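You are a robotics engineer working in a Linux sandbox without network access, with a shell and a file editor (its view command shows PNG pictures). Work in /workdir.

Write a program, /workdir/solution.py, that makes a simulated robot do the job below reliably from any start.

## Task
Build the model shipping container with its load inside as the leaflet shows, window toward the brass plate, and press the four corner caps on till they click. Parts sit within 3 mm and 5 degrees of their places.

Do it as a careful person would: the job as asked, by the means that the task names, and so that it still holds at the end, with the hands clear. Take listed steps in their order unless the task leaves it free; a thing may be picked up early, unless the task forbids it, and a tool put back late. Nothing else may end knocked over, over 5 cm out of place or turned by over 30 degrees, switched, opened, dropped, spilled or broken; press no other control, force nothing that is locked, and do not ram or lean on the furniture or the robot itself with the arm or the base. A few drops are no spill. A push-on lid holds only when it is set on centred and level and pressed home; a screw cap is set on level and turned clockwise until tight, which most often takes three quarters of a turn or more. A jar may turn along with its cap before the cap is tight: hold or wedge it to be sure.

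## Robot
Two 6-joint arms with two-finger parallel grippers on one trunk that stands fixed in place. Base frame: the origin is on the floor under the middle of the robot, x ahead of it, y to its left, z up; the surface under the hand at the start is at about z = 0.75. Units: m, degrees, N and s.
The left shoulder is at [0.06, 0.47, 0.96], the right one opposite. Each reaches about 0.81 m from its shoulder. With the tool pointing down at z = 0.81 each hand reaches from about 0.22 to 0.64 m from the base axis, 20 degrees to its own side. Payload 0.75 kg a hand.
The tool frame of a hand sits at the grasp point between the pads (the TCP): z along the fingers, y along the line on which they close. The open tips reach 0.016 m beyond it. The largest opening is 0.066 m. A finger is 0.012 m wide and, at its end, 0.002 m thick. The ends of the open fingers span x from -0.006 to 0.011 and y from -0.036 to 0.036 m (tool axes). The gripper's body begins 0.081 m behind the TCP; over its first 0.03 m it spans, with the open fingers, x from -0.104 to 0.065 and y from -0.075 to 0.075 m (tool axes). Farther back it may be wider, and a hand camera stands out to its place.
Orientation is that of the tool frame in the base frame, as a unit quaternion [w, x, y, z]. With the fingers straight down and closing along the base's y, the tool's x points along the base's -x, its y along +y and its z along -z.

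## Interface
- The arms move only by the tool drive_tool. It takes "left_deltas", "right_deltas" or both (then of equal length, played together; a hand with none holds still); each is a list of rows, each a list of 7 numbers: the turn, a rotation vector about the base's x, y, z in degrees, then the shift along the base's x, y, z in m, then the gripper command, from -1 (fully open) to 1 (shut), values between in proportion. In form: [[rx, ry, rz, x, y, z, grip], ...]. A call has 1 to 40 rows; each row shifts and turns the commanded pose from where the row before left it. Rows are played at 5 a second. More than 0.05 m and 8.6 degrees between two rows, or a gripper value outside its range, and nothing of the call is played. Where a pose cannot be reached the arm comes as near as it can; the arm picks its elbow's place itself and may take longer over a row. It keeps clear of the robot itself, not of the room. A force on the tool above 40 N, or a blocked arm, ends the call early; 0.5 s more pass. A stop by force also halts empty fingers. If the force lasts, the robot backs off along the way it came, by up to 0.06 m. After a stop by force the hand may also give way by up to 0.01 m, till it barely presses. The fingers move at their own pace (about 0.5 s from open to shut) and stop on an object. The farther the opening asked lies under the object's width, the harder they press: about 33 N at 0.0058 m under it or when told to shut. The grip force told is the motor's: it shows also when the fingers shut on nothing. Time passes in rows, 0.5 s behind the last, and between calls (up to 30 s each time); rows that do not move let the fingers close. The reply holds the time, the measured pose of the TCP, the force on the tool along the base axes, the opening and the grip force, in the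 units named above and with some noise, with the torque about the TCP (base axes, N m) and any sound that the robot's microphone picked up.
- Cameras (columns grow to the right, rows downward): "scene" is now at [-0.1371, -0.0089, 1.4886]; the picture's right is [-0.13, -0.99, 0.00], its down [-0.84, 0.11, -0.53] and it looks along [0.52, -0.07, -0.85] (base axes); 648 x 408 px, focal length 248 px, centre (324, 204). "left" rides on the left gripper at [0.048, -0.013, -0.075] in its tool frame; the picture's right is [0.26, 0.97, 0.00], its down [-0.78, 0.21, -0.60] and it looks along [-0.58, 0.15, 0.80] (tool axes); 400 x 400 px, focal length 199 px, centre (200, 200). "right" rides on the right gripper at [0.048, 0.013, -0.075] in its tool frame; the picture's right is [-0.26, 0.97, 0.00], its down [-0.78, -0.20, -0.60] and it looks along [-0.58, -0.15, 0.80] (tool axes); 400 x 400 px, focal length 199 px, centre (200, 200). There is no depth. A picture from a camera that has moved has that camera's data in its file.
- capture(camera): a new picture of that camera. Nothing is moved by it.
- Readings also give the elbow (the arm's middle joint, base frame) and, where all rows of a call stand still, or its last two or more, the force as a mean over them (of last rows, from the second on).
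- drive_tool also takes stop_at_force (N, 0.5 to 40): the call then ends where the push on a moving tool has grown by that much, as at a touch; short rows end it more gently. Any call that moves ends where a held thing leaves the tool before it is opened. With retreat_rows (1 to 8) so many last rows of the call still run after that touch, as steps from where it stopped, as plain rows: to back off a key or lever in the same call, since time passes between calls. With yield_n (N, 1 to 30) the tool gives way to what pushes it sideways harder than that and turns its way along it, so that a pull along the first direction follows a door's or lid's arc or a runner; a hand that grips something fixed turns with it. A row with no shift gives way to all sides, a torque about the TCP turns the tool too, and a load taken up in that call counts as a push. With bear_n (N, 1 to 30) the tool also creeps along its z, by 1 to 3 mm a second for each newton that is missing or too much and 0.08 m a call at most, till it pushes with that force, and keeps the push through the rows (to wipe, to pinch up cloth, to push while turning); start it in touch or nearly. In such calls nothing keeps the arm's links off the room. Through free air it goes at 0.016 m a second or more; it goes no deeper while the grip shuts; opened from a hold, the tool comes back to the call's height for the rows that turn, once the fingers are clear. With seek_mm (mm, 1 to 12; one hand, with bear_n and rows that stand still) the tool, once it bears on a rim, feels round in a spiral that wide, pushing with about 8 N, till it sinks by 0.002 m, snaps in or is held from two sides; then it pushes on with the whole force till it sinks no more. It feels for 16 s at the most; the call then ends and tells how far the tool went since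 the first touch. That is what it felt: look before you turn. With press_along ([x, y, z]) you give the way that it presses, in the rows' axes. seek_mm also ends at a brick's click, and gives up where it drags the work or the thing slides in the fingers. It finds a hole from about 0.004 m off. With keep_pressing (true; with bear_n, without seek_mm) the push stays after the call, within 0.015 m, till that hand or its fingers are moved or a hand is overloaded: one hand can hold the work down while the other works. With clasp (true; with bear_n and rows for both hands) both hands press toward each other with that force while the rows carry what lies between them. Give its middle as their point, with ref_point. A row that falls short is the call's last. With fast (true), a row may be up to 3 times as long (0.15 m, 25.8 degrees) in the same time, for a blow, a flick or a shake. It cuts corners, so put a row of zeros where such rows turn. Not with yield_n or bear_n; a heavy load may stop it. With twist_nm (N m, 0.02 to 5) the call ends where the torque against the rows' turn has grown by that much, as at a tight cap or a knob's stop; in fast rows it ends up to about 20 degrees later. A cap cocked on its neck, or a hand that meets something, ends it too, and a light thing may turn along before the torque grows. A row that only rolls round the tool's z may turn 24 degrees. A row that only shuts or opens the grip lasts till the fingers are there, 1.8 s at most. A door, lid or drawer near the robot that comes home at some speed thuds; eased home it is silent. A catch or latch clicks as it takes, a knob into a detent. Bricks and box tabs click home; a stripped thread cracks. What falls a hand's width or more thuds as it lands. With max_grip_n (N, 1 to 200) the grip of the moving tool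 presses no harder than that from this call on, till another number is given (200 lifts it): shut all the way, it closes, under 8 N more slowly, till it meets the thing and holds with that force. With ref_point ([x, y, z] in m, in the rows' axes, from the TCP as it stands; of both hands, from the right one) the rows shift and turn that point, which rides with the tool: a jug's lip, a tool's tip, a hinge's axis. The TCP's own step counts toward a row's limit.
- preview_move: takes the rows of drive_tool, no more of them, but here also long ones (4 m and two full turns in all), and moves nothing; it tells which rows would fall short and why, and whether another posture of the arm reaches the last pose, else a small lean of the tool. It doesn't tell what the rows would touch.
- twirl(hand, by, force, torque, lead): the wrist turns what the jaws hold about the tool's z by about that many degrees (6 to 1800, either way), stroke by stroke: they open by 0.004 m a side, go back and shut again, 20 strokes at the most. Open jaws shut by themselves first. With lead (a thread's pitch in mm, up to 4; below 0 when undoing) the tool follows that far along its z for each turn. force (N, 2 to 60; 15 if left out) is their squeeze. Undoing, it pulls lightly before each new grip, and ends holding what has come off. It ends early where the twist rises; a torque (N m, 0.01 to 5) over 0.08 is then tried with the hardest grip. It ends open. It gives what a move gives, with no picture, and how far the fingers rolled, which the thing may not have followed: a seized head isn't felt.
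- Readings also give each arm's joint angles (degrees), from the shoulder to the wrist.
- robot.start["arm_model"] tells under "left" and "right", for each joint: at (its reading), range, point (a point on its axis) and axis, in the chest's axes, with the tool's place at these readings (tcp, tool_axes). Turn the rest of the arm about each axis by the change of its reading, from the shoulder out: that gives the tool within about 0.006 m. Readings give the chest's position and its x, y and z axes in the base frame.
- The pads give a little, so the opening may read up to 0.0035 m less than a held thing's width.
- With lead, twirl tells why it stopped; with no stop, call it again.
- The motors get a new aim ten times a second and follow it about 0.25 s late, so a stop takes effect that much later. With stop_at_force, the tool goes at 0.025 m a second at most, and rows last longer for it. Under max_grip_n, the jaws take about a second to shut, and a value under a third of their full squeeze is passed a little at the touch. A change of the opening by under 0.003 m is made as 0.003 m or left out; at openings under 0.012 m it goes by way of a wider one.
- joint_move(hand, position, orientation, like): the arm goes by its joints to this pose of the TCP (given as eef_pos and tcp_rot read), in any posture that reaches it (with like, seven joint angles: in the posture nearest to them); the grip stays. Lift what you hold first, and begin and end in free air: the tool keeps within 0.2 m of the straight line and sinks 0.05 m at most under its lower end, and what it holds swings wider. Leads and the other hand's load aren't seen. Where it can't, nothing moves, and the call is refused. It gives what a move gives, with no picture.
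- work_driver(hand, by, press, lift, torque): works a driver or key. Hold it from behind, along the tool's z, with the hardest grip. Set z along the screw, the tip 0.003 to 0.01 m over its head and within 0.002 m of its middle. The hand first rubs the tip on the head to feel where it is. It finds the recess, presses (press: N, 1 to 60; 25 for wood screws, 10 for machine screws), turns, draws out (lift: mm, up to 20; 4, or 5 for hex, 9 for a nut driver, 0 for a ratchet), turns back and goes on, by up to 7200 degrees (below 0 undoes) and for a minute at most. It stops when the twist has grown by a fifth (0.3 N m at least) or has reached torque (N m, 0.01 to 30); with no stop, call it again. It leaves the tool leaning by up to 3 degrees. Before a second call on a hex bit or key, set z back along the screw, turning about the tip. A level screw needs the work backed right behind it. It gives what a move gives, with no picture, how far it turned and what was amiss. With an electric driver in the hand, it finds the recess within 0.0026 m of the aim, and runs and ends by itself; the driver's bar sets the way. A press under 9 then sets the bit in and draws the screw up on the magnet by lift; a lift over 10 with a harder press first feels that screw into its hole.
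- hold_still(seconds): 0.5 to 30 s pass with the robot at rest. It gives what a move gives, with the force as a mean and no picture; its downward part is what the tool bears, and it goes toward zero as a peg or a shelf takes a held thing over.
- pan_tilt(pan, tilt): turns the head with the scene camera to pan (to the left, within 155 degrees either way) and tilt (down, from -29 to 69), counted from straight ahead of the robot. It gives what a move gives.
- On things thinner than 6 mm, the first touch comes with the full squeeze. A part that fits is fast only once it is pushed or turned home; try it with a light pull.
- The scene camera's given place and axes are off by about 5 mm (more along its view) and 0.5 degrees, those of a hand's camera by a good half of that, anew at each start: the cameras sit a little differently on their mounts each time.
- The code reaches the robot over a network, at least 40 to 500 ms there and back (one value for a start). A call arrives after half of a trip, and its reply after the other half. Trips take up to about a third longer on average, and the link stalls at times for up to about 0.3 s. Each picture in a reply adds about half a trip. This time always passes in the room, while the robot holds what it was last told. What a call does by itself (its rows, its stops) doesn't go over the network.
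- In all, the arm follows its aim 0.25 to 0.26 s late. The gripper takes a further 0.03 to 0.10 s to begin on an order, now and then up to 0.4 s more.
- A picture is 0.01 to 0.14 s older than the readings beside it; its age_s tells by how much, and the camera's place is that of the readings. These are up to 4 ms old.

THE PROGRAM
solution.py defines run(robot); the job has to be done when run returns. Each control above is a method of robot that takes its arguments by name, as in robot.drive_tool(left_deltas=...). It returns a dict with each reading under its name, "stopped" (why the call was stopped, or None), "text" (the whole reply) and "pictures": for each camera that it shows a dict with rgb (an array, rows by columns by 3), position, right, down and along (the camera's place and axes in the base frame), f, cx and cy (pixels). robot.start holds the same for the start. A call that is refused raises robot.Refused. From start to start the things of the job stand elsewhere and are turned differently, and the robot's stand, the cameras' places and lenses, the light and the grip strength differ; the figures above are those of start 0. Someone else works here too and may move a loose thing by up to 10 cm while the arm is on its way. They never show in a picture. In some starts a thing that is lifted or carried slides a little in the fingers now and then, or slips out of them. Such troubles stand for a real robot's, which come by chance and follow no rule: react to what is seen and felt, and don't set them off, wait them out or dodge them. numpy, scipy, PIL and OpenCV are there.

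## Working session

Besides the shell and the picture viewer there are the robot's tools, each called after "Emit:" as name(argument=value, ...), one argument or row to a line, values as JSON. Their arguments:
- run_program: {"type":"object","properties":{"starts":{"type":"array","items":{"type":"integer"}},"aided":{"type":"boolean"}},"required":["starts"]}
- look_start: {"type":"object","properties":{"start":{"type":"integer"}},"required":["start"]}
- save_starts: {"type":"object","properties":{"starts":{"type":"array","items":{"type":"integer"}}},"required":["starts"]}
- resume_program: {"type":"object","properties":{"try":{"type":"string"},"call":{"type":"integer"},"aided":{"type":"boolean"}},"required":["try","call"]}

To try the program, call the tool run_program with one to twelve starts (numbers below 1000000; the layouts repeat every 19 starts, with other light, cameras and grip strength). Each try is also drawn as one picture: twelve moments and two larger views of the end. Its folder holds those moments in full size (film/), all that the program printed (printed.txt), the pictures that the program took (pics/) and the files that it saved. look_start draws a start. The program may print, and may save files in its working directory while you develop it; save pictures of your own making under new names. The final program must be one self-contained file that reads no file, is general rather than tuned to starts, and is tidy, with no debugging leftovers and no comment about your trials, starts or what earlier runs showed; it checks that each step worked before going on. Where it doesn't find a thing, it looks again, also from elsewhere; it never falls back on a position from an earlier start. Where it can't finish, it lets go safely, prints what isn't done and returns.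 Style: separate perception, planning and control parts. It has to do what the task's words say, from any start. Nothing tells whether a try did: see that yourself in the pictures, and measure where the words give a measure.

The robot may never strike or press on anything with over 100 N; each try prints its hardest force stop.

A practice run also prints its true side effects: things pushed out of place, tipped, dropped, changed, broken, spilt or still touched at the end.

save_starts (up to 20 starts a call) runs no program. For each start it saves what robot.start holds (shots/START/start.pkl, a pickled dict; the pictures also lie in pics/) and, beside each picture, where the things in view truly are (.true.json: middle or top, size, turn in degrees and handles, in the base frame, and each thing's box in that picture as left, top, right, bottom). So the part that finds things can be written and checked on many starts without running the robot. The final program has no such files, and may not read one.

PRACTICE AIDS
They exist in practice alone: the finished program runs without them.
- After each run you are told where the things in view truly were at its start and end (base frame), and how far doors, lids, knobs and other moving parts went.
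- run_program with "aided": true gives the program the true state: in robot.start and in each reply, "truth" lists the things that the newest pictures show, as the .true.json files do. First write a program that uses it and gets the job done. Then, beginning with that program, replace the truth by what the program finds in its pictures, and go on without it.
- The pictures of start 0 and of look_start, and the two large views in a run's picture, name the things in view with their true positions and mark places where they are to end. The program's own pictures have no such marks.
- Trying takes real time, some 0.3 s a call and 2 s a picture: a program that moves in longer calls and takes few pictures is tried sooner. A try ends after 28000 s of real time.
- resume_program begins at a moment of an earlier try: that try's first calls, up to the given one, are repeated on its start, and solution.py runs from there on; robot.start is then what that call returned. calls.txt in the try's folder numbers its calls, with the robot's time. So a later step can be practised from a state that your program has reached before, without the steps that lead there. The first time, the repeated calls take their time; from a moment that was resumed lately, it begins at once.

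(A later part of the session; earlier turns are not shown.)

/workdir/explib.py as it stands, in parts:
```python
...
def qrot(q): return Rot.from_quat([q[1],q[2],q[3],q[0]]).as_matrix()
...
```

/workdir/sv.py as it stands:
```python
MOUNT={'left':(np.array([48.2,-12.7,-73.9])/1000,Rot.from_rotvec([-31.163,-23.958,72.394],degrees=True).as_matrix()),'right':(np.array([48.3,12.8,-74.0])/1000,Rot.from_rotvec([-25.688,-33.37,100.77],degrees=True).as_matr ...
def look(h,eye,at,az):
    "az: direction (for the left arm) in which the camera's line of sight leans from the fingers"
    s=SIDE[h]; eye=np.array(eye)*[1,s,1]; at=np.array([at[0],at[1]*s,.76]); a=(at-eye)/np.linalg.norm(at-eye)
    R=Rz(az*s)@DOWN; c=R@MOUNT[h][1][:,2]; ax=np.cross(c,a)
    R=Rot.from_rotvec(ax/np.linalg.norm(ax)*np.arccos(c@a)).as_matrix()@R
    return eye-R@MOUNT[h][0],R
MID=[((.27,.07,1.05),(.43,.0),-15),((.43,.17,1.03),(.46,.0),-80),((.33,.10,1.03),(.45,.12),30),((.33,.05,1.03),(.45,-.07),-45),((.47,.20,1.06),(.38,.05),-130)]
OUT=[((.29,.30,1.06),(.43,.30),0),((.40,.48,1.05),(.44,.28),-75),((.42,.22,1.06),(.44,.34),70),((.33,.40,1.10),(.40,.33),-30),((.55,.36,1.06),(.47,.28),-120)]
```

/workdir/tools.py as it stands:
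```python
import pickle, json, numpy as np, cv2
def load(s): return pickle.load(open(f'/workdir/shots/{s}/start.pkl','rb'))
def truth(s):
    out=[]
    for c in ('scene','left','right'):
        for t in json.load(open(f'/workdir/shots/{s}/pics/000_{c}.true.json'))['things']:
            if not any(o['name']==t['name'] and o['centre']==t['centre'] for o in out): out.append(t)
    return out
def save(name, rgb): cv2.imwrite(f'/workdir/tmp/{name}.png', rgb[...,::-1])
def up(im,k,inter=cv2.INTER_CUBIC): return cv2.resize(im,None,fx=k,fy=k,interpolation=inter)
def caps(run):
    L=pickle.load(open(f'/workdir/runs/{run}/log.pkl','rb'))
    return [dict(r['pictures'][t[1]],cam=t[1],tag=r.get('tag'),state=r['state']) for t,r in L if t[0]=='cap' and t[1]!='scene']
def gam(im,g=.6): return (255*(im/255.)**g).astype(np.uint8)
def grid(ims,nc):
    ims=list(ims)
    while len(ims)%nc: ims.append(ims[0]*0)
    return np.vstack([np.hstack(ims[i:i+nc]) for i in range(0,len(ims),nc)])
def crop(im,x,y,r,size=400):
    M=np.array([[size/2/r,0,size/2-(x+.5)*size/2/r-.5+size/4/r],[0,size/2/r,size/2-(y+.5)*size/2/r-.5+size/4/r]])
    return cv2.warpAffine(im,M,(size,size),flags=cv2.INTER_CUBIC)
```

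Emit:
run_program(
  starts=[0,1,2,3,4,5,6,7,8,9,10,11],
)

```text
start 0: the program ran to its end; ended at 113 s after 45 calls; force stops 0; side effects: none; picture: runs/009_start0/film.png
truly, at the start (base frame, m): model plinth middle [0.552, -0.051, 0.811], turned -96.0 degrees; model pallet middle [0.372, 0.29, 0.77], turned -28.0 degrees; model pallet middle [0.356, 0.107, 0.766], turned 1.0 degrees; model pallet middle [0.437, -0.262, 0.77], turned -90.0 degrees; model fruit bin middle [0.345, 0.206, 0.778], turned -118.0 degrees; model fruit bin middle [0.437, -0.35, 0.778], turned -90.0 degrees; model marble block middle [0.462, -0.421, 0.785], turned -88.0 degrees; model drum middle [0.376, -0.243, 0.786], turned -4.0 degrees; corner post middle [0.458, 0.358, 0.804], turned -90.0 degrees; corner post middle [0.508, -0.453, 0.804], turned -90.0 degrees; corner post middle [0.458, 0.305, 0.804], turned -90.0 degrees; corner post middle [0.507, -0.383, 0.804], turned -90.0 degrees; long ribbed wall middle [0.607, -0.353, 0.796], turned -90.0 degrees; short ribbed wall middle [0.458, 0.17, 0.796], turned -90.0 degrees; door panel middle [0.507, -0.278, 0.796], turned -90.0 degrees; window panel middle [0.557, -0.353, 0.796], turned -90.0 degrees
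truly, at the end (base frame, m): model plinth middle [0.552, -0.051, 0.811], turned -96.0 degrees; model pallet middle [0.372, 0.29, 0.77], turned -28.0 degrees; model pallet middle [0.356, 0.107, 0.766], turned 1.0 degrees; model pallet middle [0.437, -0.262, 0.77], turned -90.0 degrees; model fruit bin middle [0.345, 0.206, 0.778], turned -118.0 degrees; model fruit bin middle [0.437, -0.35, 0.778], turned -90.0 degrees; model marble block middle [0.462, -0.421, 0.785], turned -88.0 degrees; model drum middle [0.376, -0.243, 0.786], turned -4.0 degrees; corner post middle [0.458, 0.358, 0.804], turned -90.0 degrees; corner post middle [0.508, -0.453, 0.804], turned -90.0 degrees; corner post middle [0.458, 0.305, 0.804], turned -90.0 degrees; corner post middle [0.507, -0.383, 0.804], turned -90.0 degrees; long ribbed wall middle [0.607, -0.353, 0.796], turned -90.0 degrees; short ribbed wall middle [0.458, 0.17, 0.796], turned -90.0 degrees; door panel middle [0.507, -0.278, 0.796], turned -90.0 degrees; window panel middle [0.557, -0.353, 0.796], turned -90.0 degrees
real 1798327224.7448108 188.0795543193817 sim 113.1

start 1: the program ran to its end; ended at 111 s after 45 calls; force stops 0; side effects: none; picture: runs/009_start1/film.png
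truly, at the start (base frame, m): model plinth middle [0.491, -0.066, 0.811], turned 5.0 degrees; model pallet middle [0.404, 0.358, 0.77], turned 13.0 degrees; model pallet middle [0.352, 0.245, 0.77], turned 51.0 degrees; model pallet middle [0.453, -0.212, 0.768], turned 40.0 degrees; model fruit bin middle [0.307, 0.098, 0.766], turned -20.0 degrees; model fruit bin middle [0.438, -0.346, 0.778], turned -90.0 degrees; model marble block middle [0.438, -0.432, 0.785], turned -90.0 degrees; model drum middle [0.375, -0.279, 0.786], turned 145.0 degrees; corner post middle [0.458, 0.358, 0.804], turned -90.0 degrees; corner post middle [0.508, -0.45, 0.804], turned -90.0 degrees; corner post middle [0.458, 0.305, 0.804], turned -90.0 degrees; corner post middle [0.508, -0.38, 0.804], turned -90.0 degrees; long ribbed wall middle [0.608, -0.35, 0.796], turned -90.0 degrees; short ribbed wall middle [0.458, 0.17, 0.796], turned -90.0 degrees; door panel middle [0.508, -0.275, 0.796], turned -90.0 degrees; window panel middle [0.558, -0.35, 0.796], turned -90.0 degrees
truly, at the end (base frame, m): model plinth middle [0.491, -0.066, 0.811], turned 5.0 degrees; model pallet middle [0.404, 0.358, 0.77], turned 13.0 degrees; model pallet middle [0.352, 0.245, 0.77], turned 51.0 degrees; model pallet middle [0.453, -0.212, 0.768], turned 40.0 degrees; model fruit bin middle [0.307, 0.098, 0.766], turned -20.0 degrees; model fruit bin middle [0.438, -0.346, 0.778], turned -90.0 degrees; model marble block middle [0.438, -0.432, 0.785], turned -90.0 degrees; model drum middle [0.375, -0.279, 0.786], turned 145.0 degrees; corner post middle [0.458, 0.358, 0.804], turned -90.0 degrees; corner post middle [0.508, -0.45, 0.804], turned -90.0 degrees; corner post middle [0.458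, 0.305, 0.804], turned -90.0 degrees; corner post middle [0.508, -0.38, 0.804], turned -90.0 degrees; long ribbed wall middle [0.608, -0.35, 0.796], turned -90.0 degrees; short ribbed wall middle [0.458, 0.17, 0.796], turned -90.0 degrees; door panel middle [0.508, -0.275, 0.796], turned -90.0 degrees; window panel middle [0.558, -0.35, 0.796], turned -90.0 degrees
real 1798327182.0420325 193.40015983581543 sim 111.0

start 2: the program ran to its end; ended at 111 s after 45 calls; force stops 0; side effects: none; picture: runs/009_start2/film.png
truly, at the start (base frame, m): model plinth middle [0.5, 0.018, 0.811], turned 22.0 degrees; model pallet middle [0.367, 0.463, 0.768], turned -59.0 degrees; model pallet middle [0.333, 0.296, 0.77], turned -171.0 degrees; model pallet middle [0.425, -0.163, 0.77], turned -78.0 degrees; model fruit bin middle [0.558, 0.255, 0.778], turned -175.0 degrees; model fruit bin middle [0.438, -0.246, 0.778], turned -90.0 degrees; model marble block middle [0.441, -0.304, 0.785], turned 98.0 degrees; model drum middle [0.36, -0.158, 0.786], turned -90.0 degrees; corner post middle [0.425, 0.443, 0.804], turned -83.0 degrees; corner post middle [0.508, -0.35, 0.804], turned -90.0 degrees; corner post middle [0.432, 0.39, 0.804], turned -83.0 degrees; corner post middle [0.508, -0.28, 0.804], turned -90.0 degrees; long ribbed wall middle [0.608, -0.25, 0.796], turned -90.0 degrees; short ribbed wall middle [0.449, 0.256, 0.796], turned -83.0 degrees; door panel middle [0.508, -0.175, 0.796], turned -90.0 degrees; window panel middle [0.558, -0.25, 0.796], turned -90.0 degrees
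truly, at the end (base frame, m): model plinth middle [0.5, 0.018, 0.811], turned 22.0 degrees; model pallet middle [0.367, 0.463, 0.768], turned -59.0 degrees; model pallet middle [0.333, 0.296, 0.77], turned -171.0 degrees; model pallet middle [0.425, -0.163, 0.77], turned -78.0 degrees; model fruit bin middle [0.558, 0.255, 0.778], turned -175.0 degrees; model fruit bin middle [0.438, -0.246, 0.778], turned -90.0 degrees; model marble block middle [0.441, -0.304, 0.785], turned 98.0 degrees; model drum middle [0.36, -0.158, 0.786], turned -90.0 degrees; corner post middle [0.425, 0.443, 0.804], turned -83.0 degrees; corner post middle [0.508, -0.35, 0.804], turned -90.0 degrees; corner post middle [0.432, 0.39, 0.804], turned -83.0 degrees; corner post middle [0.508, -0.28, 0.804], turned -90.0 degrees; long ribbed wall middle [0.608, -0.25, 0.796], turned -90.0 degrees; short ribbed wall middle [0.449, 0.256, 0.796], turned -83.0 degrees; door panel middle [0.508, -0.175, 0.796], turned -90.0 degrees; window panel middle [0.558, -0.25, 0.796], turned -90.0 degrees
real 1798327270.4305077 170.62312245368958 sim 110.4

start 3: the program ran to its end; ended at 128 s after 45 calls; force stops 0; side effects: none; picture: runs/009_start3/film.png
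truly, at the start (base frame, m): model plinth middle [0.462, -0.141, 0.811], turned -85.0 degrees; model pallet middle [0.346, 0.258, 0.77], turned -122.0 degrees; model pallet middle [0.328, 0.154, 0.77], turned -90.0 degrees; model pallet middle [0.396, -0.346, 0.77], turned -94.0 degrees; model fruit bin middle [0.313, 0.085, 0.778], turned 88.0 degrees; model fruit bin middle [0.379, -0.422, 0.778], turned 73.0 degrees; model marble block middle [0.396, -0.491, 0.785], turned 24.0 degrees; model drum middle [0.331, -0.339, 0.786], turned -153.0 degrees; corner post middle [0.408, 0.258, 0.804], turned -90.0 degrees; corner post middle [0.452, -0.543, 0.804], turned -94.0 degrees; corner post middle [0.408, 0.205, 0.804], turned -90.0 degrees; corner post middle [0.457, -0.473, 0.804], turned -94.0 degrees; long ribbed wall middle [0.559, -0.451, 0.796], turned -94.0 degrees; short ribbed wall middle [0.408, 0.07, 0.796], turned -90.0 degrees; door panel middle [0.464, -0.368, 0.796], turned -94.0 degrees; window panel middle [0.509, -0.447, 0.796], turned -94.0 degrees
truly, at the end (base frame, m): model plinth middle [0.462, -0.141, 0.811], turned -85.0 degrees; model pallet middle [0.346, 0.258, 0.77], turned -122.0 degrees; model pallet middle [0.328, 0.154, 0.77], turned -90.0 degrees; model pallet middle [0.396, -0.346, 0.77], turned -94.0 degrees; model fruit bin middle [0.313, 0.085, 0.778], turned 88.0 degrees; model fruit bin middle [0.379, -0.422, 0.778], turned 73.0 degrees; model marble block middle [0.396, -0.491, 0.785], turned 24.0 degrees; model drum middle [0.331, -0.339, 0.786], turned -153.0 degrees; corner post middle [0.408, 0.258, 0.804], turned -90.0 degrees; corner post middle [0.452, -0.543, 0.804], turned -94.0 degrees; corner post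 middle [0.408, 0.205, 0.804], turned -90.0 degrees; corner post middle [0.457, -0.473, 0.804], turned -94.0 degrees; long ribbed wall middle [0.559, -0.451, 0.796], turned -94.0 degrees; short ribbed wall middle [0.408, 0.07, 0.796], turned -90.0 degrees; door panel middle [0.464, -0.368, 0.796], turned -94.0 degrees; window panel middle [0.509, -0.447, 0.796], turned -94.0 degrees
real 1798327274.244484 182.35377955436707 sim 127.5

start 4: the program ran to its end; ended at 126 s after 45 calls; force stops 0; side effects: none; picture: runs/009_start4/film.png
truly, at the start (base frame, m): model plinth middle [0.512, -0.059, 0.811], turned -95.0 degrees; model pallet middle [0.413, 0.346, 0.77], turned 84.0 degrees; model pallet middle [0.524, 0.139, 0.77], turned 122.0 degrees; model pallet middle [0.438, -0.258, 0.77], turned -90.0 degrees; model fruit bin middle [0.345, 0.151, 0.778], turned -77.0 degrees; model fruit bin middle [0.438, -0.346, 0.778], turned -90.0 degrees; model marble block middle [0.438, -0.432, 0.785], turned -90.0 degrees; model drum middle [0.279, -0.245, 0.768], turned -87.0 degrees; corner post middle [0.463, 0.358, 0.804], turned -94.0 degrees; corner post middle [0.508, -0.45, 0.804], turned -90.0 degrees; corner post middle [0.46, 0.306, 0.804], turned -94.0 degrees; corner post middle [0.508, -0.38, 0.804], turned -90.0 degrees; long ribbed wall middle [0.608, -0.35, 0.796], turned -90.0 degrees; short ribbed wall middle [0.451, 0.171, 0.796], turned -94.0 degrees; door panel middle [0.508, -0.275, 0.796], turned -90.0 degrees; window panel middle [0.558, -0.35, 0.796], turned -90.0 degrees
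truly, at the end (base frame, m): model plinth middle [0.512, -0.059, 0.811], turned -95.0 degrees; model pallet middle [0.413, 0.346, 0.77], turned 84.0 degrees; model pallet middle [0.524, 0.139, 0.77], turned 122.0 degrees; model pallet middle [0.438, -0.258, 0.77], turned -90.0 degrees; model fruit bin middle [0.345, 0.151, 0.778], turned -77.0 degrees; model fruit bin middle [0.438, -0.346, 0.778], turned -90.0 degrees; model marble block middle [0.438, -0.432, 0.785], turned -90.0 degrees; model drum middle [0.279, -0.245, 0.768], turned -87.0 degrees; corner post middle [0.463, 0.358, 0.804], turned -94.0 degrees; corner post middle [0.508, -0.45, 0.804], turned -90.0 degrees; corner post middle [0.46, 0.306, 0.804], turned -94.0 degrees; corner post middle [0.508, -0.38, 0.804], turned -90.0 degrees; long ribbed wall middle [0.608, -0.35, 0.796], turned -90.0 degrees; short ribbed wall middle [0.451, 0.171, 0.796], turned -94.0 degrees; door panel middle [0.508, -0.275, 0.796], turned -90.0 degrees; window panel middle [0.558, -0.35, 0.796], turned -90.0 degrees
real 1798327181.1626716 215.83795285224915 sim 125.8

start 5: the program ran to its end; ended at 132 s after 45 calls; force stops 0; side effects: none; picture: runs/009_start5/film.png
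truly, at the start (base frame, m): model plinth middle [0.443, -0.156, 0.811], turned -19.0 degrees; model pallet middle [0.309, 0.227, 0.77], turned 147.0 degrees; model pallet middle [0.287, 0.124, 0.77], turned 173.0 degrees; model pallet middle [0.414, -0.377, 0.77], turned -100.0 degrees; model fruit bin middle [0.361, 0.022, 0.778], turned 27.0 degrees; model fruit bin middle [0.395, -0.449, 0.778], turned -89.0 degrees; model marble block middle [0.417, -0.557, 0.785], turned -143.0 degrees; model drum middle [0.242, -0.334, 0.768], turned -91.0 degrees; corner post middle [0.421, 0.239, 0.804], turned -93.0 degrees; corner post middle [0.467, -0.551, 0.804], turned -89.0 degrees; corner post middle [0.418, 0.186, 0.804], turned -93.0 degrees; corner post middle [0.466, -0.481, 0.804], turned -89.0 degrees; long ribbed wall middle [0.565, -0.45, 0.796], turned -89.0 degrees; short ribbed wall middle [0.41, 0.051, 0.796], turned -93.0 degrees; door panel middle [0.464, -0.376, 0.796], turned -89.0 degrees; window panel middle [0.515, -0.451, 0.796], turned -89.0 degrees
truly, at the end (base frame, m): model plinth middle [0.443, -0.156, 0.811], turned -19.0 degrees; model pallet middle [0.309, 0.227, 0.77], turned 147.0 degrees; model pallet middle [0.287, 0.124, 0.77], turned 173.0 degrees; model pallet middle [0.414, -0.377, 0.77], turned -100.0 degrees; model fruit bin middle [0.361, 0.022, 0.778], turned 27.0 degrees; model fruit bin middle [0.395, -0.449, 0.778], turned -89.0 degrees; model marble block middle [0.417, -0.557, 0.785], turned -143.0 degrees; model drum middle [0.242, -0.334, 0.768], turned -91.0 degrees; corner post middle [0.421, 0.239, 0.804], turned -93.0 degrees; corner post middle [0.467, -0.551, 0.804], turned -89.0 degrees; corner post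 middle [0.418, 0.186, 0.804], turned -93.0 degrees; corner post middle [0.466, -0.481, 0.804], turned -89.0 degrees; long ribbed wall middle [0.565, -0.45, 0.796], turned -89.0 degrees; short ribbed wall middle [0.41, 0.051, 0.796], turned -93.0 degrees; door panel middle [0.464, -0.376, 0.796], turned -89.0 degrees; window panel middle [0.515, -0.451, 0.796], turned -89.0 degrees
real 1798327224.6802535 201.53712439537048 sim 130.6

start 6: the program ran to its end; ended at 121 s after 45 calls; force stops 0; side effects: none; picture: runs/009_start6/film.png
truly, at the start (base frame, m): model plinth middle [0.464, -0.118, 0.811], turned 2.0 degrees; model pallet middle [0.322, 0.263, 0.77], turned 52.0 degrees; model pallet middle [0.329, 0.168, 0.77], turned -76.0 degrees; model pallet middle [0.367, -0.31, 0.766], turned -89.0 degrees; model fruit bin middle [0.309, 0.074, 0.778], turned -177.0 degrees; model fruit bin middle [0.406, -0.423, 0.778], turned -163.0 degrees; model marble block middle [0.388, -0.532, 0.785], turned -90.0 degrees; model drum middle [0.282, -0.344, 0.786], turned -157.0 degrees; corner post middle [0.419, 0.254, 0.804], turned -90.0 degrees; corner post middle [0.458, -0.55, 0.804], turned -90.0 degrees; corner post middle [0.42, 0.201, 0.804], turned -90.0 degrees; corner post middle [0.458, -0.48, 0.804], turned -90.0 degrees; long ribbed wall middle [0.558, -0.45, 0.796], turned -90.0 degrees; short ribbed wall middle [0.42, 0.066, 0.796], turned -90.0 degrees; door panel middle [0.458, -0.375, 0.796], turned -90.0 degrees; window panel middle [0.508, -0.45, 0.796], turned -90.0 degrees
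truly, at the end (base frame, m): model plinth middle [0.464, -0.118, 0.811], turned 2.0 degrees; model pallet middle [0.322, 0.263, 0.77], turned 52.0 degrees; model pallet middle [0.329, 0.168, 0.77], turned -76.0 degrees; model pallet middle [0.367, -0.31, 0.766], turned -89.0 degrees; model fruit bin middle [0.309, 0.074, 0.778], turned -177.0 degrees; model fruit bin middle [0.406, -0.423, 0.778], turned -163.0 degrees; model marble block middle [0.388, -0.532, 0.785], turned -90.0 degrees; model drum middle [0.282, -0.344, 0.786], turned -157.0 degrees; corner post middle [0.419, 0.254, 0.804], turned -90.0 degrees; corner post middle [0.458, -0.55, 0.804], turned -90.0 degrees; corner post middle [0.42, 0.201, 0.804], turned -90.0 degrees; corner post middle [0.458, -0.48, 0.804], turned -90.0 degrees; long ribbed wall middle [0.558, -0.45, 0.796], turned -90.0 degrees; short ribbed wall middle [0.42, 0.066, 0.796], turned -90.0 degrees; door panel middle [0.458, -0.375, 0.796], turned -90.0 degrees; window panel middle [0.508, -0.45, 0.796], turned -90.0 degrees
real 1798327224.637515 195.13045477867126 sim 120.4

start 7: the program ran to its end; ended at 112 s after 45 calls; force stops 0; side effects: none; picture: runs/009_start7/film.png
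truly, at the start (base frame, m): model plinth middle [0.491, -0.009, 0.811], turned -4.0 degrees; model pallet middle [0.34, 0.338, 0.767], turned -99.0 degrees; model pallet middle [0.404, 0.218, 0.77], turned -76.0 degrees; model pallet middle [0.438, -0.258, 0.77], turned -90.0 degrees; model fruit bin middle [0.311, 0.133, 0.772], turned 66.0 degrees; model fruit bin middle [0.438, -0.346, 0.778], turned -90.0 degrees; model marble block middle [0.442, -0.408, 0.785], turned 113.0 degrees; model drum middle [0.278, -0.279, 0.768], turned 87.0 degrees; corner post middle [0.479, 0.35, 0.804], turned -95.0 degrees; corner post middle [0.508, -0.45, 0.804], turned -90.0 degrees; corner post middle [0.475, 0.297, 0.804], turned -95.0 degrees; corner post middle [0.508, -0.38, 0.804], turned -90.0 degrees; long ribbed wall middle [0.608, -0.35, 0.796], turned -90.0 degrees; short ribbed wall middle [0.464, 0.162, 0.796], turned -95.0 degrees; door panel middle [0.508, -0.275, 0.796], turned -90.0 degrees; window panel middle [0.558, -0.35, 0.796], turned -90.0 degrees
truly, at the end (base frame, m): model plinth middle [0.491, -0.009, 0.811], turned -4.0 degrees; model pallet middle [0.34, 0.338, 0.767], turned -99.0 degrees; model pallet middle [0.404, 0.218, 0.77], turned -76.0 degrees; model pallet middle [0.438, -0.258, 0.77], turned -90.0 degrees; model fruit bin middle [0.311, 0.133, 0.772], turned 66.0 degrees; model fruit bin middle [0.438, -0.346, 0.778], turned -90.0 degrees; model marble block middle [0.442, -0.408, 0.785], turned 113.0 degrees; model drum middle [0.278, -0.279, 0.768], turned 87.0 degrees; corner post middle [0.479, 0.35, 0.804], turned -95.0 degrees; corner post middle [0.508, -0.45, 0.804], turned -90.0 degrees; corner post middle [0.475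, 0.297, 0.804], turned -95.0 degrees; corner post middle [0.508, -0.38, 0.804], turned -90.0 degrees; long ribbed wall middle [0.608, -0.35, 0.796], turned -90.0 degrees; short ribbed wall middle [0.464, 0.162, 0.796], turned -95.0 degrees; door panel middle [0.508, -0.275, 0.796], turned -90.0 degrees; window panel middle [0.558, -0.35, 0.796], turned -90.0 degrees
real 1798327275.0757318 176.1473159790039 sim 112.0

start 8: the program ran to its end; ended at 113 s after 45 calls; force stops 0; side effects: none; picture: runs/009_start8/film.png
truly, at the start (base frame, m): model plinth middle [0.501, -0.056, 0.811], turned 14.0 degrees; model pallet middle [0.325, 0.355, 0.77], turned 15.0 degrees; model pallet middle [0.364, 0.249, 0.77], turned -88.0 degrees; model pallet middle [0.438, -0.275, 0.77], turned 176.0 degrees; model fruit bin middle [0.339, 0.118, 0.778], turned -10.0 degrees; model fruit bin middle [0.438, -0.346, 0.778], turned -90.0 degrees; model marble block middle [0.438, -0.432, 0.785], turned -90.0 degrees; model drum middle [0.285, -0.397, 0.768], turned -87.0 degrees; corner post middle [0.441, 0.355, 0.804], turned -88.0 degrees; corner post middle [0.508, -0.45, 0.804], turned -90.0 degrees; corner post middle [0.443, 0.302, 0.804], turned -88.0 degrees; corner post middle [0.508, -0.38, 0.804], turned -90.0 degrees; long ribbed wall middle [0.608, -0.35, 0.796], turned -90.0 degrees; short ribbed wall middle [0.446, 0.167, 0.796], turned -88.0 degrees; door panel middle [0.508, -0.275, 0.796], turned -90.0 degrees; window panel middle [0.558, -0.35, 0.796], turned -90.0 degrees
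truly, at the end (base frame, m): model plinth middle [0.501, -0.056, 0.811], turned 14.0 degrees; model pallet middle [0.325, 0.355, 0.77], turned 15.0 degrees; model pallet middle [0.364, 0.249, 0.77], turned -88.0 degrees; model pallet middle [0.438, -0.275, 0.77], turned 176.0 degrees; model fruit bin middle [0.339, 0.118, 0.778], turned -10.0 degrees; model fruit bin middle [0.438, -0.346, 0.778], turned -90.0 degrees; model marble block middle [0.438, -0.432, 0.785], turned -90.0 degrees; model drum middle [0.285, -0.397, 0.768], turned -87.0 degrees; corner post middle [0.441, 0.355, 0.804], turned -88.0 degrees; corner post middle [0.508, -0.45, 0.804], turned -90.0 degrees; corner post middle [0.443, 0.302, 0.804], turned -88.0 degrees; corner post middle [0.508, -0.38, 0.804], turned -90.0 degrees; long ribbed wall middle [0.608, -0.35, 0.796], turned -90.0 degrees; short ribbed wall middle [0.446, 0.167, 0.796], turned -88.0 degrees; door panel middle [0.508, -0.275, 0.796], turned -90.0 degrees; window panel middle [0.558, -0.35, 0.796], turned -90.0 degrees
real 1798327182.7137184 194.56038975715637 sim 112.6

start 9: the program ran to its end; ended at 111 s after 45 calls; force stops 0; side effects: none; picture: runs/009_start9/film.png
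truly, at the start (base frame, m): model plinth middle [0.493, -0.15, 0.811], turned -90.0 degrees; model pallet middle [0.35, 0.234, 0.77], turned -25.0 degrees; model pallet middle [0.378, 0.154, 0.77], turned -90.0 degrees; model pallet middle [0.318, -0.31, 0.766], turned 114.0 degrees; model fruit bin middle [0.318, 0.055, 0.775], turned 37.0 degrees; model fruit bin middle [0.425, -0.465, 0.778], turned 92.0 degrees; model marble block middle [0.432, -0.554, 0.785], turned 27.0 degrees; model drum middle [0.375, -0.386, 0.786], turned -93.0 degrees; corner post middle [0.458, 0.258, 0.804], turned -90.0 degrees; corner post middle [0.508, -0.55, 0.804], turned -90.0 degrees; corner post middle [0.458, 0.205, 0.804], turned -90.0 degrees; corner post middle [0.508, -0.48, 0.804], turned -90.0 degrees; long ribbed wall middle [0.608, -0.45, 0.796], turned -90.0 degrees; short ribbed wall middle [0.458, 0.07, 0.796], turned -90.0 degrees; door panel middle [0.508, -0.375, 0.796], turned -90.0 degrees; window panel middle [0.558, -0.45, 0.796], turned -90.0 degrees
truly, at the end (base frame, m): model plinth middle [0.493, -0.15, 0.811], turned -90.0 degrees; model pallet middle [0.35, 0.234, 0.77], turned -25.0 degrees; model pallet middle [0.378, 0.154, 0.77], turned -90.0 degrees; model pallet middle [0.318, -0.31, 0.766], turned 114.0 degrees; model fruit bin middle [0.318, 0.055, 0.775], turned 37.0 degrees; model fruit bin middle [0.425, -0.465, 0.778], turned 92.0 degrees; model marble block middle [0.432, -0.554, 0.785], turned 27.0 degrees; model drum middle [0.375, -0.386, 0.786], turned -93.0 degrees; corner post middle [0.458, 0.258, 0.804], turned -90.0 degrees; corner post middle [0.508, -0.55, 0.804], turned -90.0 degrees; corner post middle [0.458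, 0.205, 0.804], turned -90.0 degrees; corner post middle [0.508, -0.48, 0.804], turned -90.0 degrees; long ribbed wall middle [0.608, -0.45, 0.796], turned -90.0 degrees; short ribbed wall middle [0.458, 0.07, 0.796], turned -90.0 degrees; door panel middle [0.508, -0.375, 0.796], turned -90.0 degrees; window panel middle [0.558, -0.45, 0.796], turned -90.0 degrees
real 1798327227.003845 189.06266832351685 sim 110.8

start 10: the program ran to its end; ended at 121 s after 45 calls; force stops 0; side effects: none; picture: runs/009_start10/film.png
truly, at the start (base frame, m): model plinth middle [0.505, 0.055, 0.811], turned -97.0 degrees; model pallet middle [0.335, 0.431, 0.769], turned 66.0 degrees; model pallet middle [0.356, 0.335, 0.77], turned -23.0 degrees; model pallet middle [0.434, -0.154, 0.77], turned -88.0 degrees; model fruit bin middle [0.57, 0.268, 0.778], turned 83.0 degrees; model fruit bin middle [0.456, -0.253, 0.778], turned 93.0 degrees; model marble block middle [0.462, -0.33, 0.785], turned -60.0 degrees; model drum middle [0.354, -0.218, 0.786], turned -125.0 degrees; corner post middle [0.469, 0.457, 0.804], turned -91.0 degrees; corner post middle [0.512, -0.343, 0.804], turned -88.0 degrees; corner post middle [0.468, 0.404, 0.804], turned -91.0 degrees; corner post middle [0.509, -0.273, 0.804], turned -88.0 degrees; long ribbed wall middle [0.608, -0.239, 0.796], turned -88.0 degrees; short ribbed wall middle [0.466, 0.269, 0.796], turned -91.0 degrees; door panel middle [0.505, -0.168, 0.796], turned -88.0 degrees; window panel middle [0.558, -0.241, 0.796], turned -88.0 degrees
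truly, at the end (base frame, m): model plinth middle [0.505, 0.055, 0.811], turned -97.0 degrees; model pallet middle [0.335, 0.431, 0.769], turned 66.0 degrees; model pallet middle [0.356, 0.335, 0.77], turned -23.0 degrees; model pallet middle [0.434, -0.154, 0.77], turned -88.0 degrees; model fruit bin middle [0.57, 0.268, 0.778], turned 83.0 degrees; model fruit bin middle [0.456, -0.253, 0.778], turned 93.0 degrees; model marble block middle [0.462, -0.33, 0.785], turned -60.0 degrees; model drum middle [0.354, -0.218, 0.786], turned -125.0 degrees; corner post middle [0.469, 0.457, 0.804], turned -91.0 degrees; corner post middle [0.512, -0.343, 0.804], turned -88.0 degrees; corner post middle [0.468, 0.404, 0.804], turned -91.0 degrees; corner post middle [0.509, -0.273, 0.804], turned -88.0 degrees; long ribbed wall middle [0.608, -0.239, 0.796], turned -88.0 degrees; short ribbed wall middle [0.466, 0.269, 0.796], turned -91.0 degrees; door panel middle [0.505, -0.168, 0.796], turned -88.0 degrees; window panel middle [0.558, -0.241, 0.796], turned -88.0 degrees
real 1798327181.7211075 201.80441308021545 sim 121.0

start 11: the program ran to its end; ended at 115 s after 45 calls; force stops 0; side effects: none; picture: runs/009_start11/film.png
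truly, at the start (base frame, m): model plinth middle [0.526, -0.05, 0.811], turned 57.0 degrees; model pallet middle [0.359, 0.374, 0.77], turned -2.0 degrees; model pallet middle [0.378, 0.254, 0.77], turned -90.0 degrees; model pallet middle [0.422, -0.267, 0.77], turned -89.0 degrees; model fruit bin middle [0.313, 0.107, 0.772], turned -49.0 degrees; model fruit bin middle [0.423, -0.355, 0.778], turned -89.0 degrees; model marble block middle [0.425, -0.441, 0.785], turned -89.0 degrees; model drum middle [0.344, -0.288, 0.786], turned 109.0 degrees; corner post middle [0.458, 0.358, 0.804], turned -90.0 degrees; corner post middle [0.495, -0.458, 0.804], turned -89.0 degrees; corner post middle [0.458, 0.305, 0.804], turned -90.0 degrees; corner post middle [0.494, -0.388, 0.804], turned -89.0 degrees; long ribbed wall middle [0.593, -0.356, 0.796], turned -89.0 degrees; short ribbed wall middle [0.458, 0.17, 0.796], turned -90.0 degrees; door panel middle [0.492, -0.283, 0.796], turned -89.0 degrees; window panel middle [0.543, -0.357, 0.796], turned -89.0 degrees
truly, at the end (base frame, m): model plinth middle [0.526, -0.05, 0.811], turned 57.0 degrees; model pallet middle [0.359, 0.374, 0.77], turned -2.0 degrees; model pallet middle [0.378, 0.254, 0.77], turned -90.0 degrees; model pallet middle [0.422, -0.267, 0.77], turned -89.0 degrees; model fruit bin middle [0.313, 0.107, 0.772], turned -49.0 degrees; model fruit bin middle [0.423, -0.355, 0.778], turned -89.0 degrees; model marble block middle [0.425, -0.441, 0.785], turned -89.0 degrees; model drum middle [0.344, -0.288, 0.786], turned 109.0 degrees; corner post middle [0.458, 0.358, 0.804], turned -90.0 degrees; corner post middle [0.495, -0.458, 0.804], turned -89.0 degrees; corner post middle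 [0.458, 0.305, 0.804], turned -90.0 degrees; corner post middle [0.494, -0.388, 0.804], turned -89.0 degrees; long ribbed wall middle [0.593, -0.356, 0.796], turned -89.0 degrees; short ribbed wall middle [0.458, 0.17, 0.796], turned -90.0 degrees; door panel middle [0.492, -0.283, 0.796], turned -89.0 degrees; window panel middle [0.543, -0.357, 0.796], turned -89.0 degrees
real 1798327273.3207428 175.86955428123474 sim 114.6
```

```bash
cd /workdir; tail -qn1 runs/*/printed.txt | tail -12
```

```text
real 1798327224.7448108 188.0795543193817 sim 113.1
real 1798327182.0420325 193.40015983581543 sim 111.0
real 1798327181.7211075 201.80441308021545 sim 121.0
real 1798327273.3207428 175.86955428123474 sim 114.6
real 1798327270.4305077 170.62312245368958 sim 110.4
real 1798327274.244484 182.35377955436707 sim 127.5
real 1798327181.1626716 215.83795285224915 sim 125.8
real 1798327224.6802535 201.53712439537048 sim 130.6
real 1798327224.637515 195.13045477867126 sim 120.4
real 1798327275.0757318 176.1473159790039 sim 112.0
real 1798327182.7137184 194.56038975715637 sim 112.6
real 1798327227.003845 189.06266832351685 sim 110.8
```

```bash
cd /workdir && python -c "
from tools import *
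C=caps('009_start9'); save('a',grid([c['rgb'] for c in C],5))"
```

```text
(no output)
```

View /workdir/tmp/a.png

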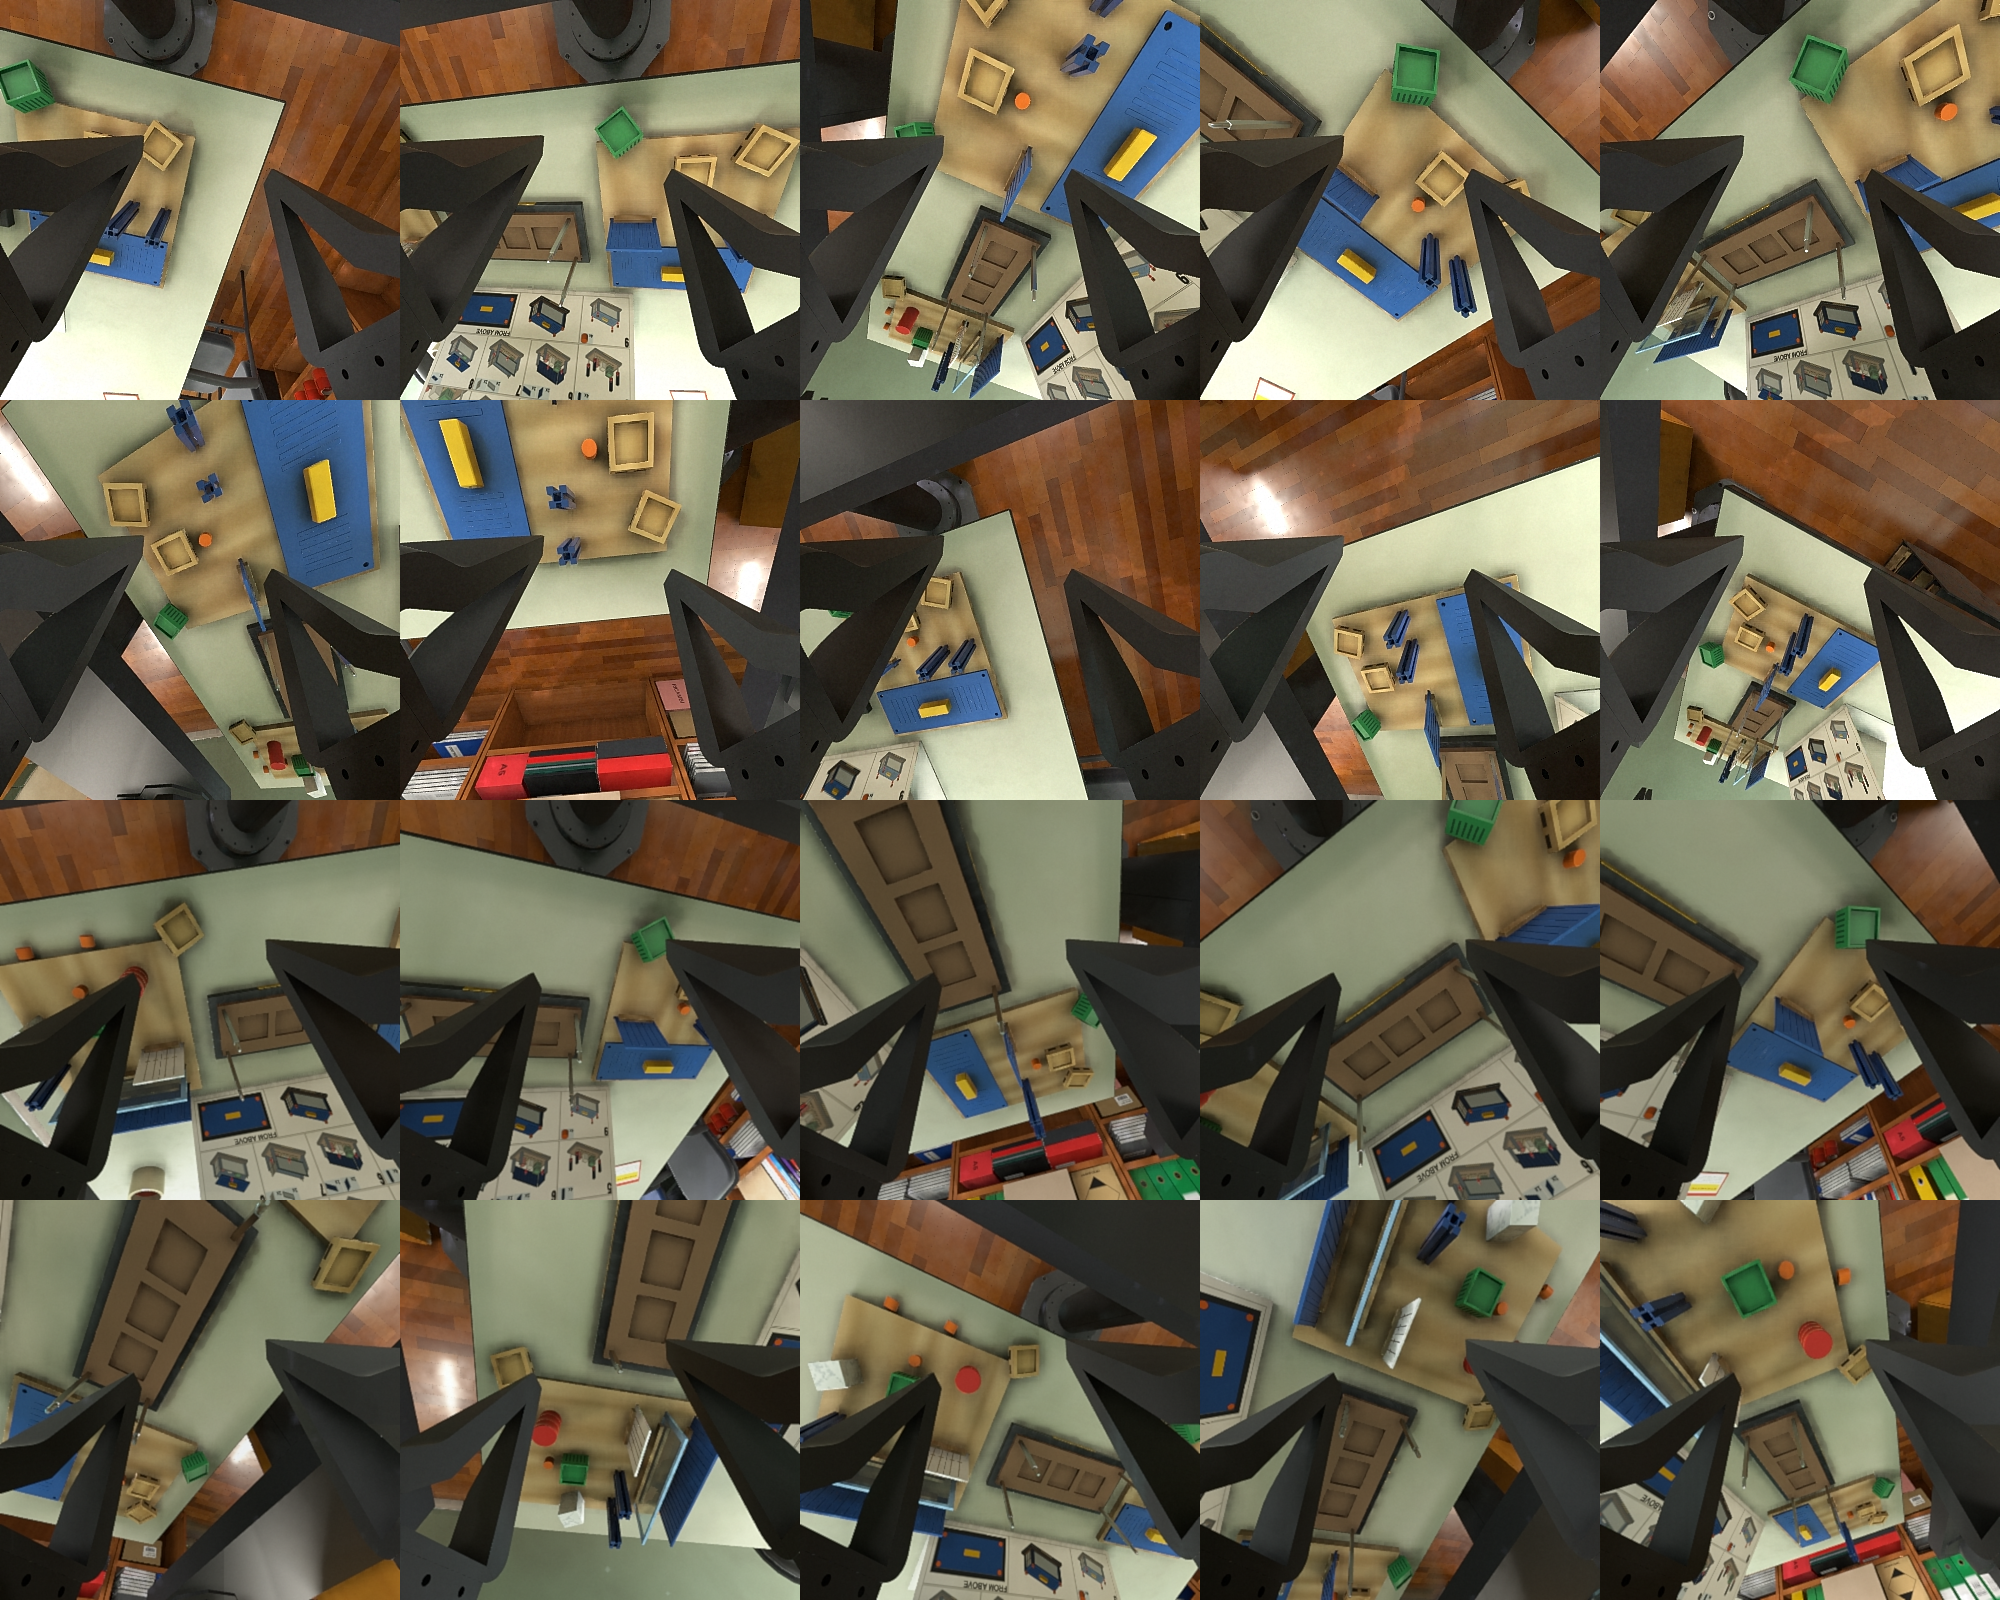

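```bash
cd /workdir && python - <<'E'
from tools import *; import numpy as np
from scipy.spatial.transform import Rotation as Rot
from explib import qrot
for h in ('left','right'):
    A=[]
    for s in range(19):
        st=load(s); c=st['pictures'][h]; Rt=qrot(st[h+'_tcp_rot']); M=Rt.T@np.array([c['right'],c['down'],c['along']]).T
        A.append(np.r_[Rt.T@(c['position']-np.array(st[h+'_eef_pos']))*1000,Rot.from_matrix(M).as_rotvec(degrees=True)])
    print(h,np.round(np.mean(A,0),3),np.round(np.std(A,0),3))
    B=[]
    for s in range(12):
      A=[]
      for c in caps(f'009_start{s}'):
        if c['cam']!=h: continue
        st=c['state']; Rt=qrot(st[h+'_tcp_rot']); M=Rt.T@np.array([c['right'],c['down'],c['along']]).T
        A.append(np.r_[Rt.T@(c['position']-np.array(st[h+'_eef_pos']))*1000,Rot.from_matrix(M).as_rotvec(degrees=True)])
      print('  ',np.round(np.mean(A,0),2),np.round(np.std(A,0),2)) if s<3 else 0
      B+=A
    print(h,np.round(np.mean(B,0),3),np.round(np.std(B,0),3))
E
```

```text
left [ 48.021 -12.973 -74.429 -31.15  -23.936  72.413] [0.615 0.689 0.147 0.085 0.061 0.068]
   [ 48.31 -13.19 -74.35 -31.13 -23.98  72.45] [0.63 0.5  0.24 0.06 0.06 0.07]
   [ 47.76 -13.2  -74.29 -31.14 -23.93  72.42] [0.71 0.63 0.16 0.08 0.05 0.1 ]
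   [ 48.37 -12.43 -74.59 -31.21 -23.94  72.52] [0.46 0.37 0.18 0.11 0.08 0.03]
left [ 48.165 -12.729 -74.449 -31.153 -23.95   72.447] [0.656 0.647 0.249 0.089 0.084 0.089]
right [ 48.245  12.752 -74.351 -25.638 -33.333 100.822] [0.299 0.259 0.19  0.092 0.078 0.054]
   [ 48.22  12.94 -74.29 -25.69 -33.37 100.84] [0.31 0.28 0.35 0.08 0.07 0.07]
   [ 48.4   12.82 -74.15 -25.73 -33.35 100.79] [0.18 0.2  0.13 0.07 0.1  0.05]
   [ 48.04  12.68 -74.42 -25.74 -33.44 100.86] [0.24 0.21 0.08 0.12 0.08 0.04]
right [ 48.234  12.733 -74.318 -25.691 -33.375 100.808] [0.343 0.346 0.258 0.097 0.094 0.097]
```

```bash
cd /workdir && cat a4.py; python - <<'E'
import pickle,numpy as np
from explib import *
L=pickle.load(open('runs/009_start0/log.pkl','rb'))
# idle arm: readings over time
for t,r in L[3:20]:
    if 'right_eef_pos' in r: print(r['clock'],r['right_eef_pos'],r['right_tcp_rot'],r['right_joint angles'])
E
```

```text
from explib import *
from scipy.optimize import least_squares
np.set_printoptions(suppress=True,linewidth=200,precision=2)
D=pickle.load(open('tmp/poses.pkl','rb'))
L=pickle.load(open('runs/005_start13/log.pkl','rb'))
cmd=[];last={}
for t,r in L:
    if t[0]=='go': last[t[1]]=t[2:]
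    if t[0]=='cap' and t[1]!='scene': cmd.append(last[t[1]])
def camR(h):
    s=SIDE[h]; return Rot.from_matrix(np.array([[.2563*s,.9666,0],[-.776,.2058*s,-.596],[-.576,.1528*s,.803]]).T).as_matrix()
CP={h:np.array([.0483,-.013*SIDE[h],-.0746]) for h in SIDE}
def grav(h,q):
    def U(q):
        p,R=fk(h,q); w=p-.2*R[:,2]; e=.3*np.cos(np.radians(q[1]))-.06*np.sin(np.radians(q[1]))
        return 9.81*(1.0*(p-.12*R[:,2]-.01*R[:,0])[2]+.6*w[2]+1.0*e)
    return np.array([-(U(q+d*.01)-U(q-d*.01))/np.radians(.02) for d in np.eye(6)])
rec=[]
for k,h,R0,p0,R,p,st,qq in D:
    if k in (30,35,38,84,47,44,45): continue
    Rt=R0@camR(h).T; pt=np.array(st[h+'_eef_pos']); q=ik(h,pt,Rt); qc=ik(h,*cmd[k])
    if q is None or qc is None: continue
    rec.append((h,q,np.clip((qc-q-[0,-.6,0,0,0,0])/.3,-1,1),grav(h,q),R,p,k))
def res(x,use,show=False):
    out=[]; G=Rot.from_rotvec([0,0,x[2]],degrees=True).as_matrix(); c=np.array([.492,-.058,.75])
    for h,q,sg,tau,R,p,k in rec:
        a=x[3:].reshape(2,-1)[int(h=='left')]
        pt,Rt=fk(h,q+a[:6]+use[0]*a[12:18]*tau+use[1]*a[18:24]*sg+use[2]*a[24:30]*np.tanh(tau/.02)+use[3]*(a[30:36]*np.sin(np.radians(q))+a[36:42]*np.cos(np.radians(q))))
        pc=pt+Rt@(CP[h]+a[6:9]/1000); Rc=Rt@Rot.from_rotvec(a[9:12],degrees=True).as_matrix()@camR(h)
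        R=G@R; p=G@(p-c)+c+[x[0]/1000,x[1]/1000,0]
        t=(c+[0,0,.02]-p)@R
        out.append(np.r_[(pc+Rc@t-p-R@t)*1000,Rot.from_matrix(Rc@R.T).as_rotvec(degrees=True)*3])
    out=np.array(out)
    if show: return out/[1,1,1,3,3,3]
    return np.r_[out.ravel(),x[:3]*[1,1,1],x[3:]*.1]
for use in ([0,0,0,0],[1,0,0,0],[1,1,0,0],[1,1,1,0],[1,1,1,1]):
    s=least_squares(res,np.zeros(3+84),args=(use,),max_nfev=5); r=res(s.x,use,True)
    print(use,'rms',r.std(0),s.x[:3])
    for a in s.x[3:].reshape(2,-1): print('  ',*[b for b in a.reshape(-1,6) if abs(b).max()>1e-3])
4.0 [0.3239, -0.2996, 0.9711] [-0.101, -0.03, 0.992, 0.063] [25.7, -1.1, 0.0, 109.7, 11.5, 79.3, 19.3]
7.7 [0.3236, -0.2998, 0.9709] [-0.101, -0.03, 0.992, 0.063] [25.7, -1.2, 0.0, 109.9, 11.5, 79.2, 19.3]
12.9 [0.3233, -0.2999, 0.9709] [-0.101, -0.03, 0.992, 0.063] [25.7, -1.2, 0.0, 110.0, 11.5, 79.2, 19.3]
19.7 [0.3231, -0.3001, 0.9712] [-0.1, -0.029, 0.993, 0.064] [25.7, -1.3, 0.0, 110.0, 11.6, 79.2, 19.3]
25.6 [0.323, -0.3002, 0.9714] [-0.1, -0.029, 0.993, 0.064] [25.7, -1.4, 0.0, 110.1, 11.6, 79.1, 19.3]
31.0 [0.3229, -0.3002, 0.9716] [-0.099, -0.029, 0.993, 0.064] [25.7, -1.5, 0.0, 110.1, 11.6, 79.1, 19.3]
39.8 [0.3228, -0.2999, 0.9716] [-0.099, -0.029, 0.993, 0.065] [25.7, -1.5, 0.0, 110.1, 11.6, 79.1, 19.3]
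41.0 [0.3227, -0.2999, 0.9716] [-0.099, -0.029, 0.993, 0.065] [25.7, -1.5, 0.0, 110.1, 11.6, 79.1, 19.3]
46.8 [0.3227, -0.2999, 0.9718] [-0.098, -0.029, 0.993, 0.065] [25.6, -1.6, 0.0, 110.1, 11.6, 79.1, 19.3]
```

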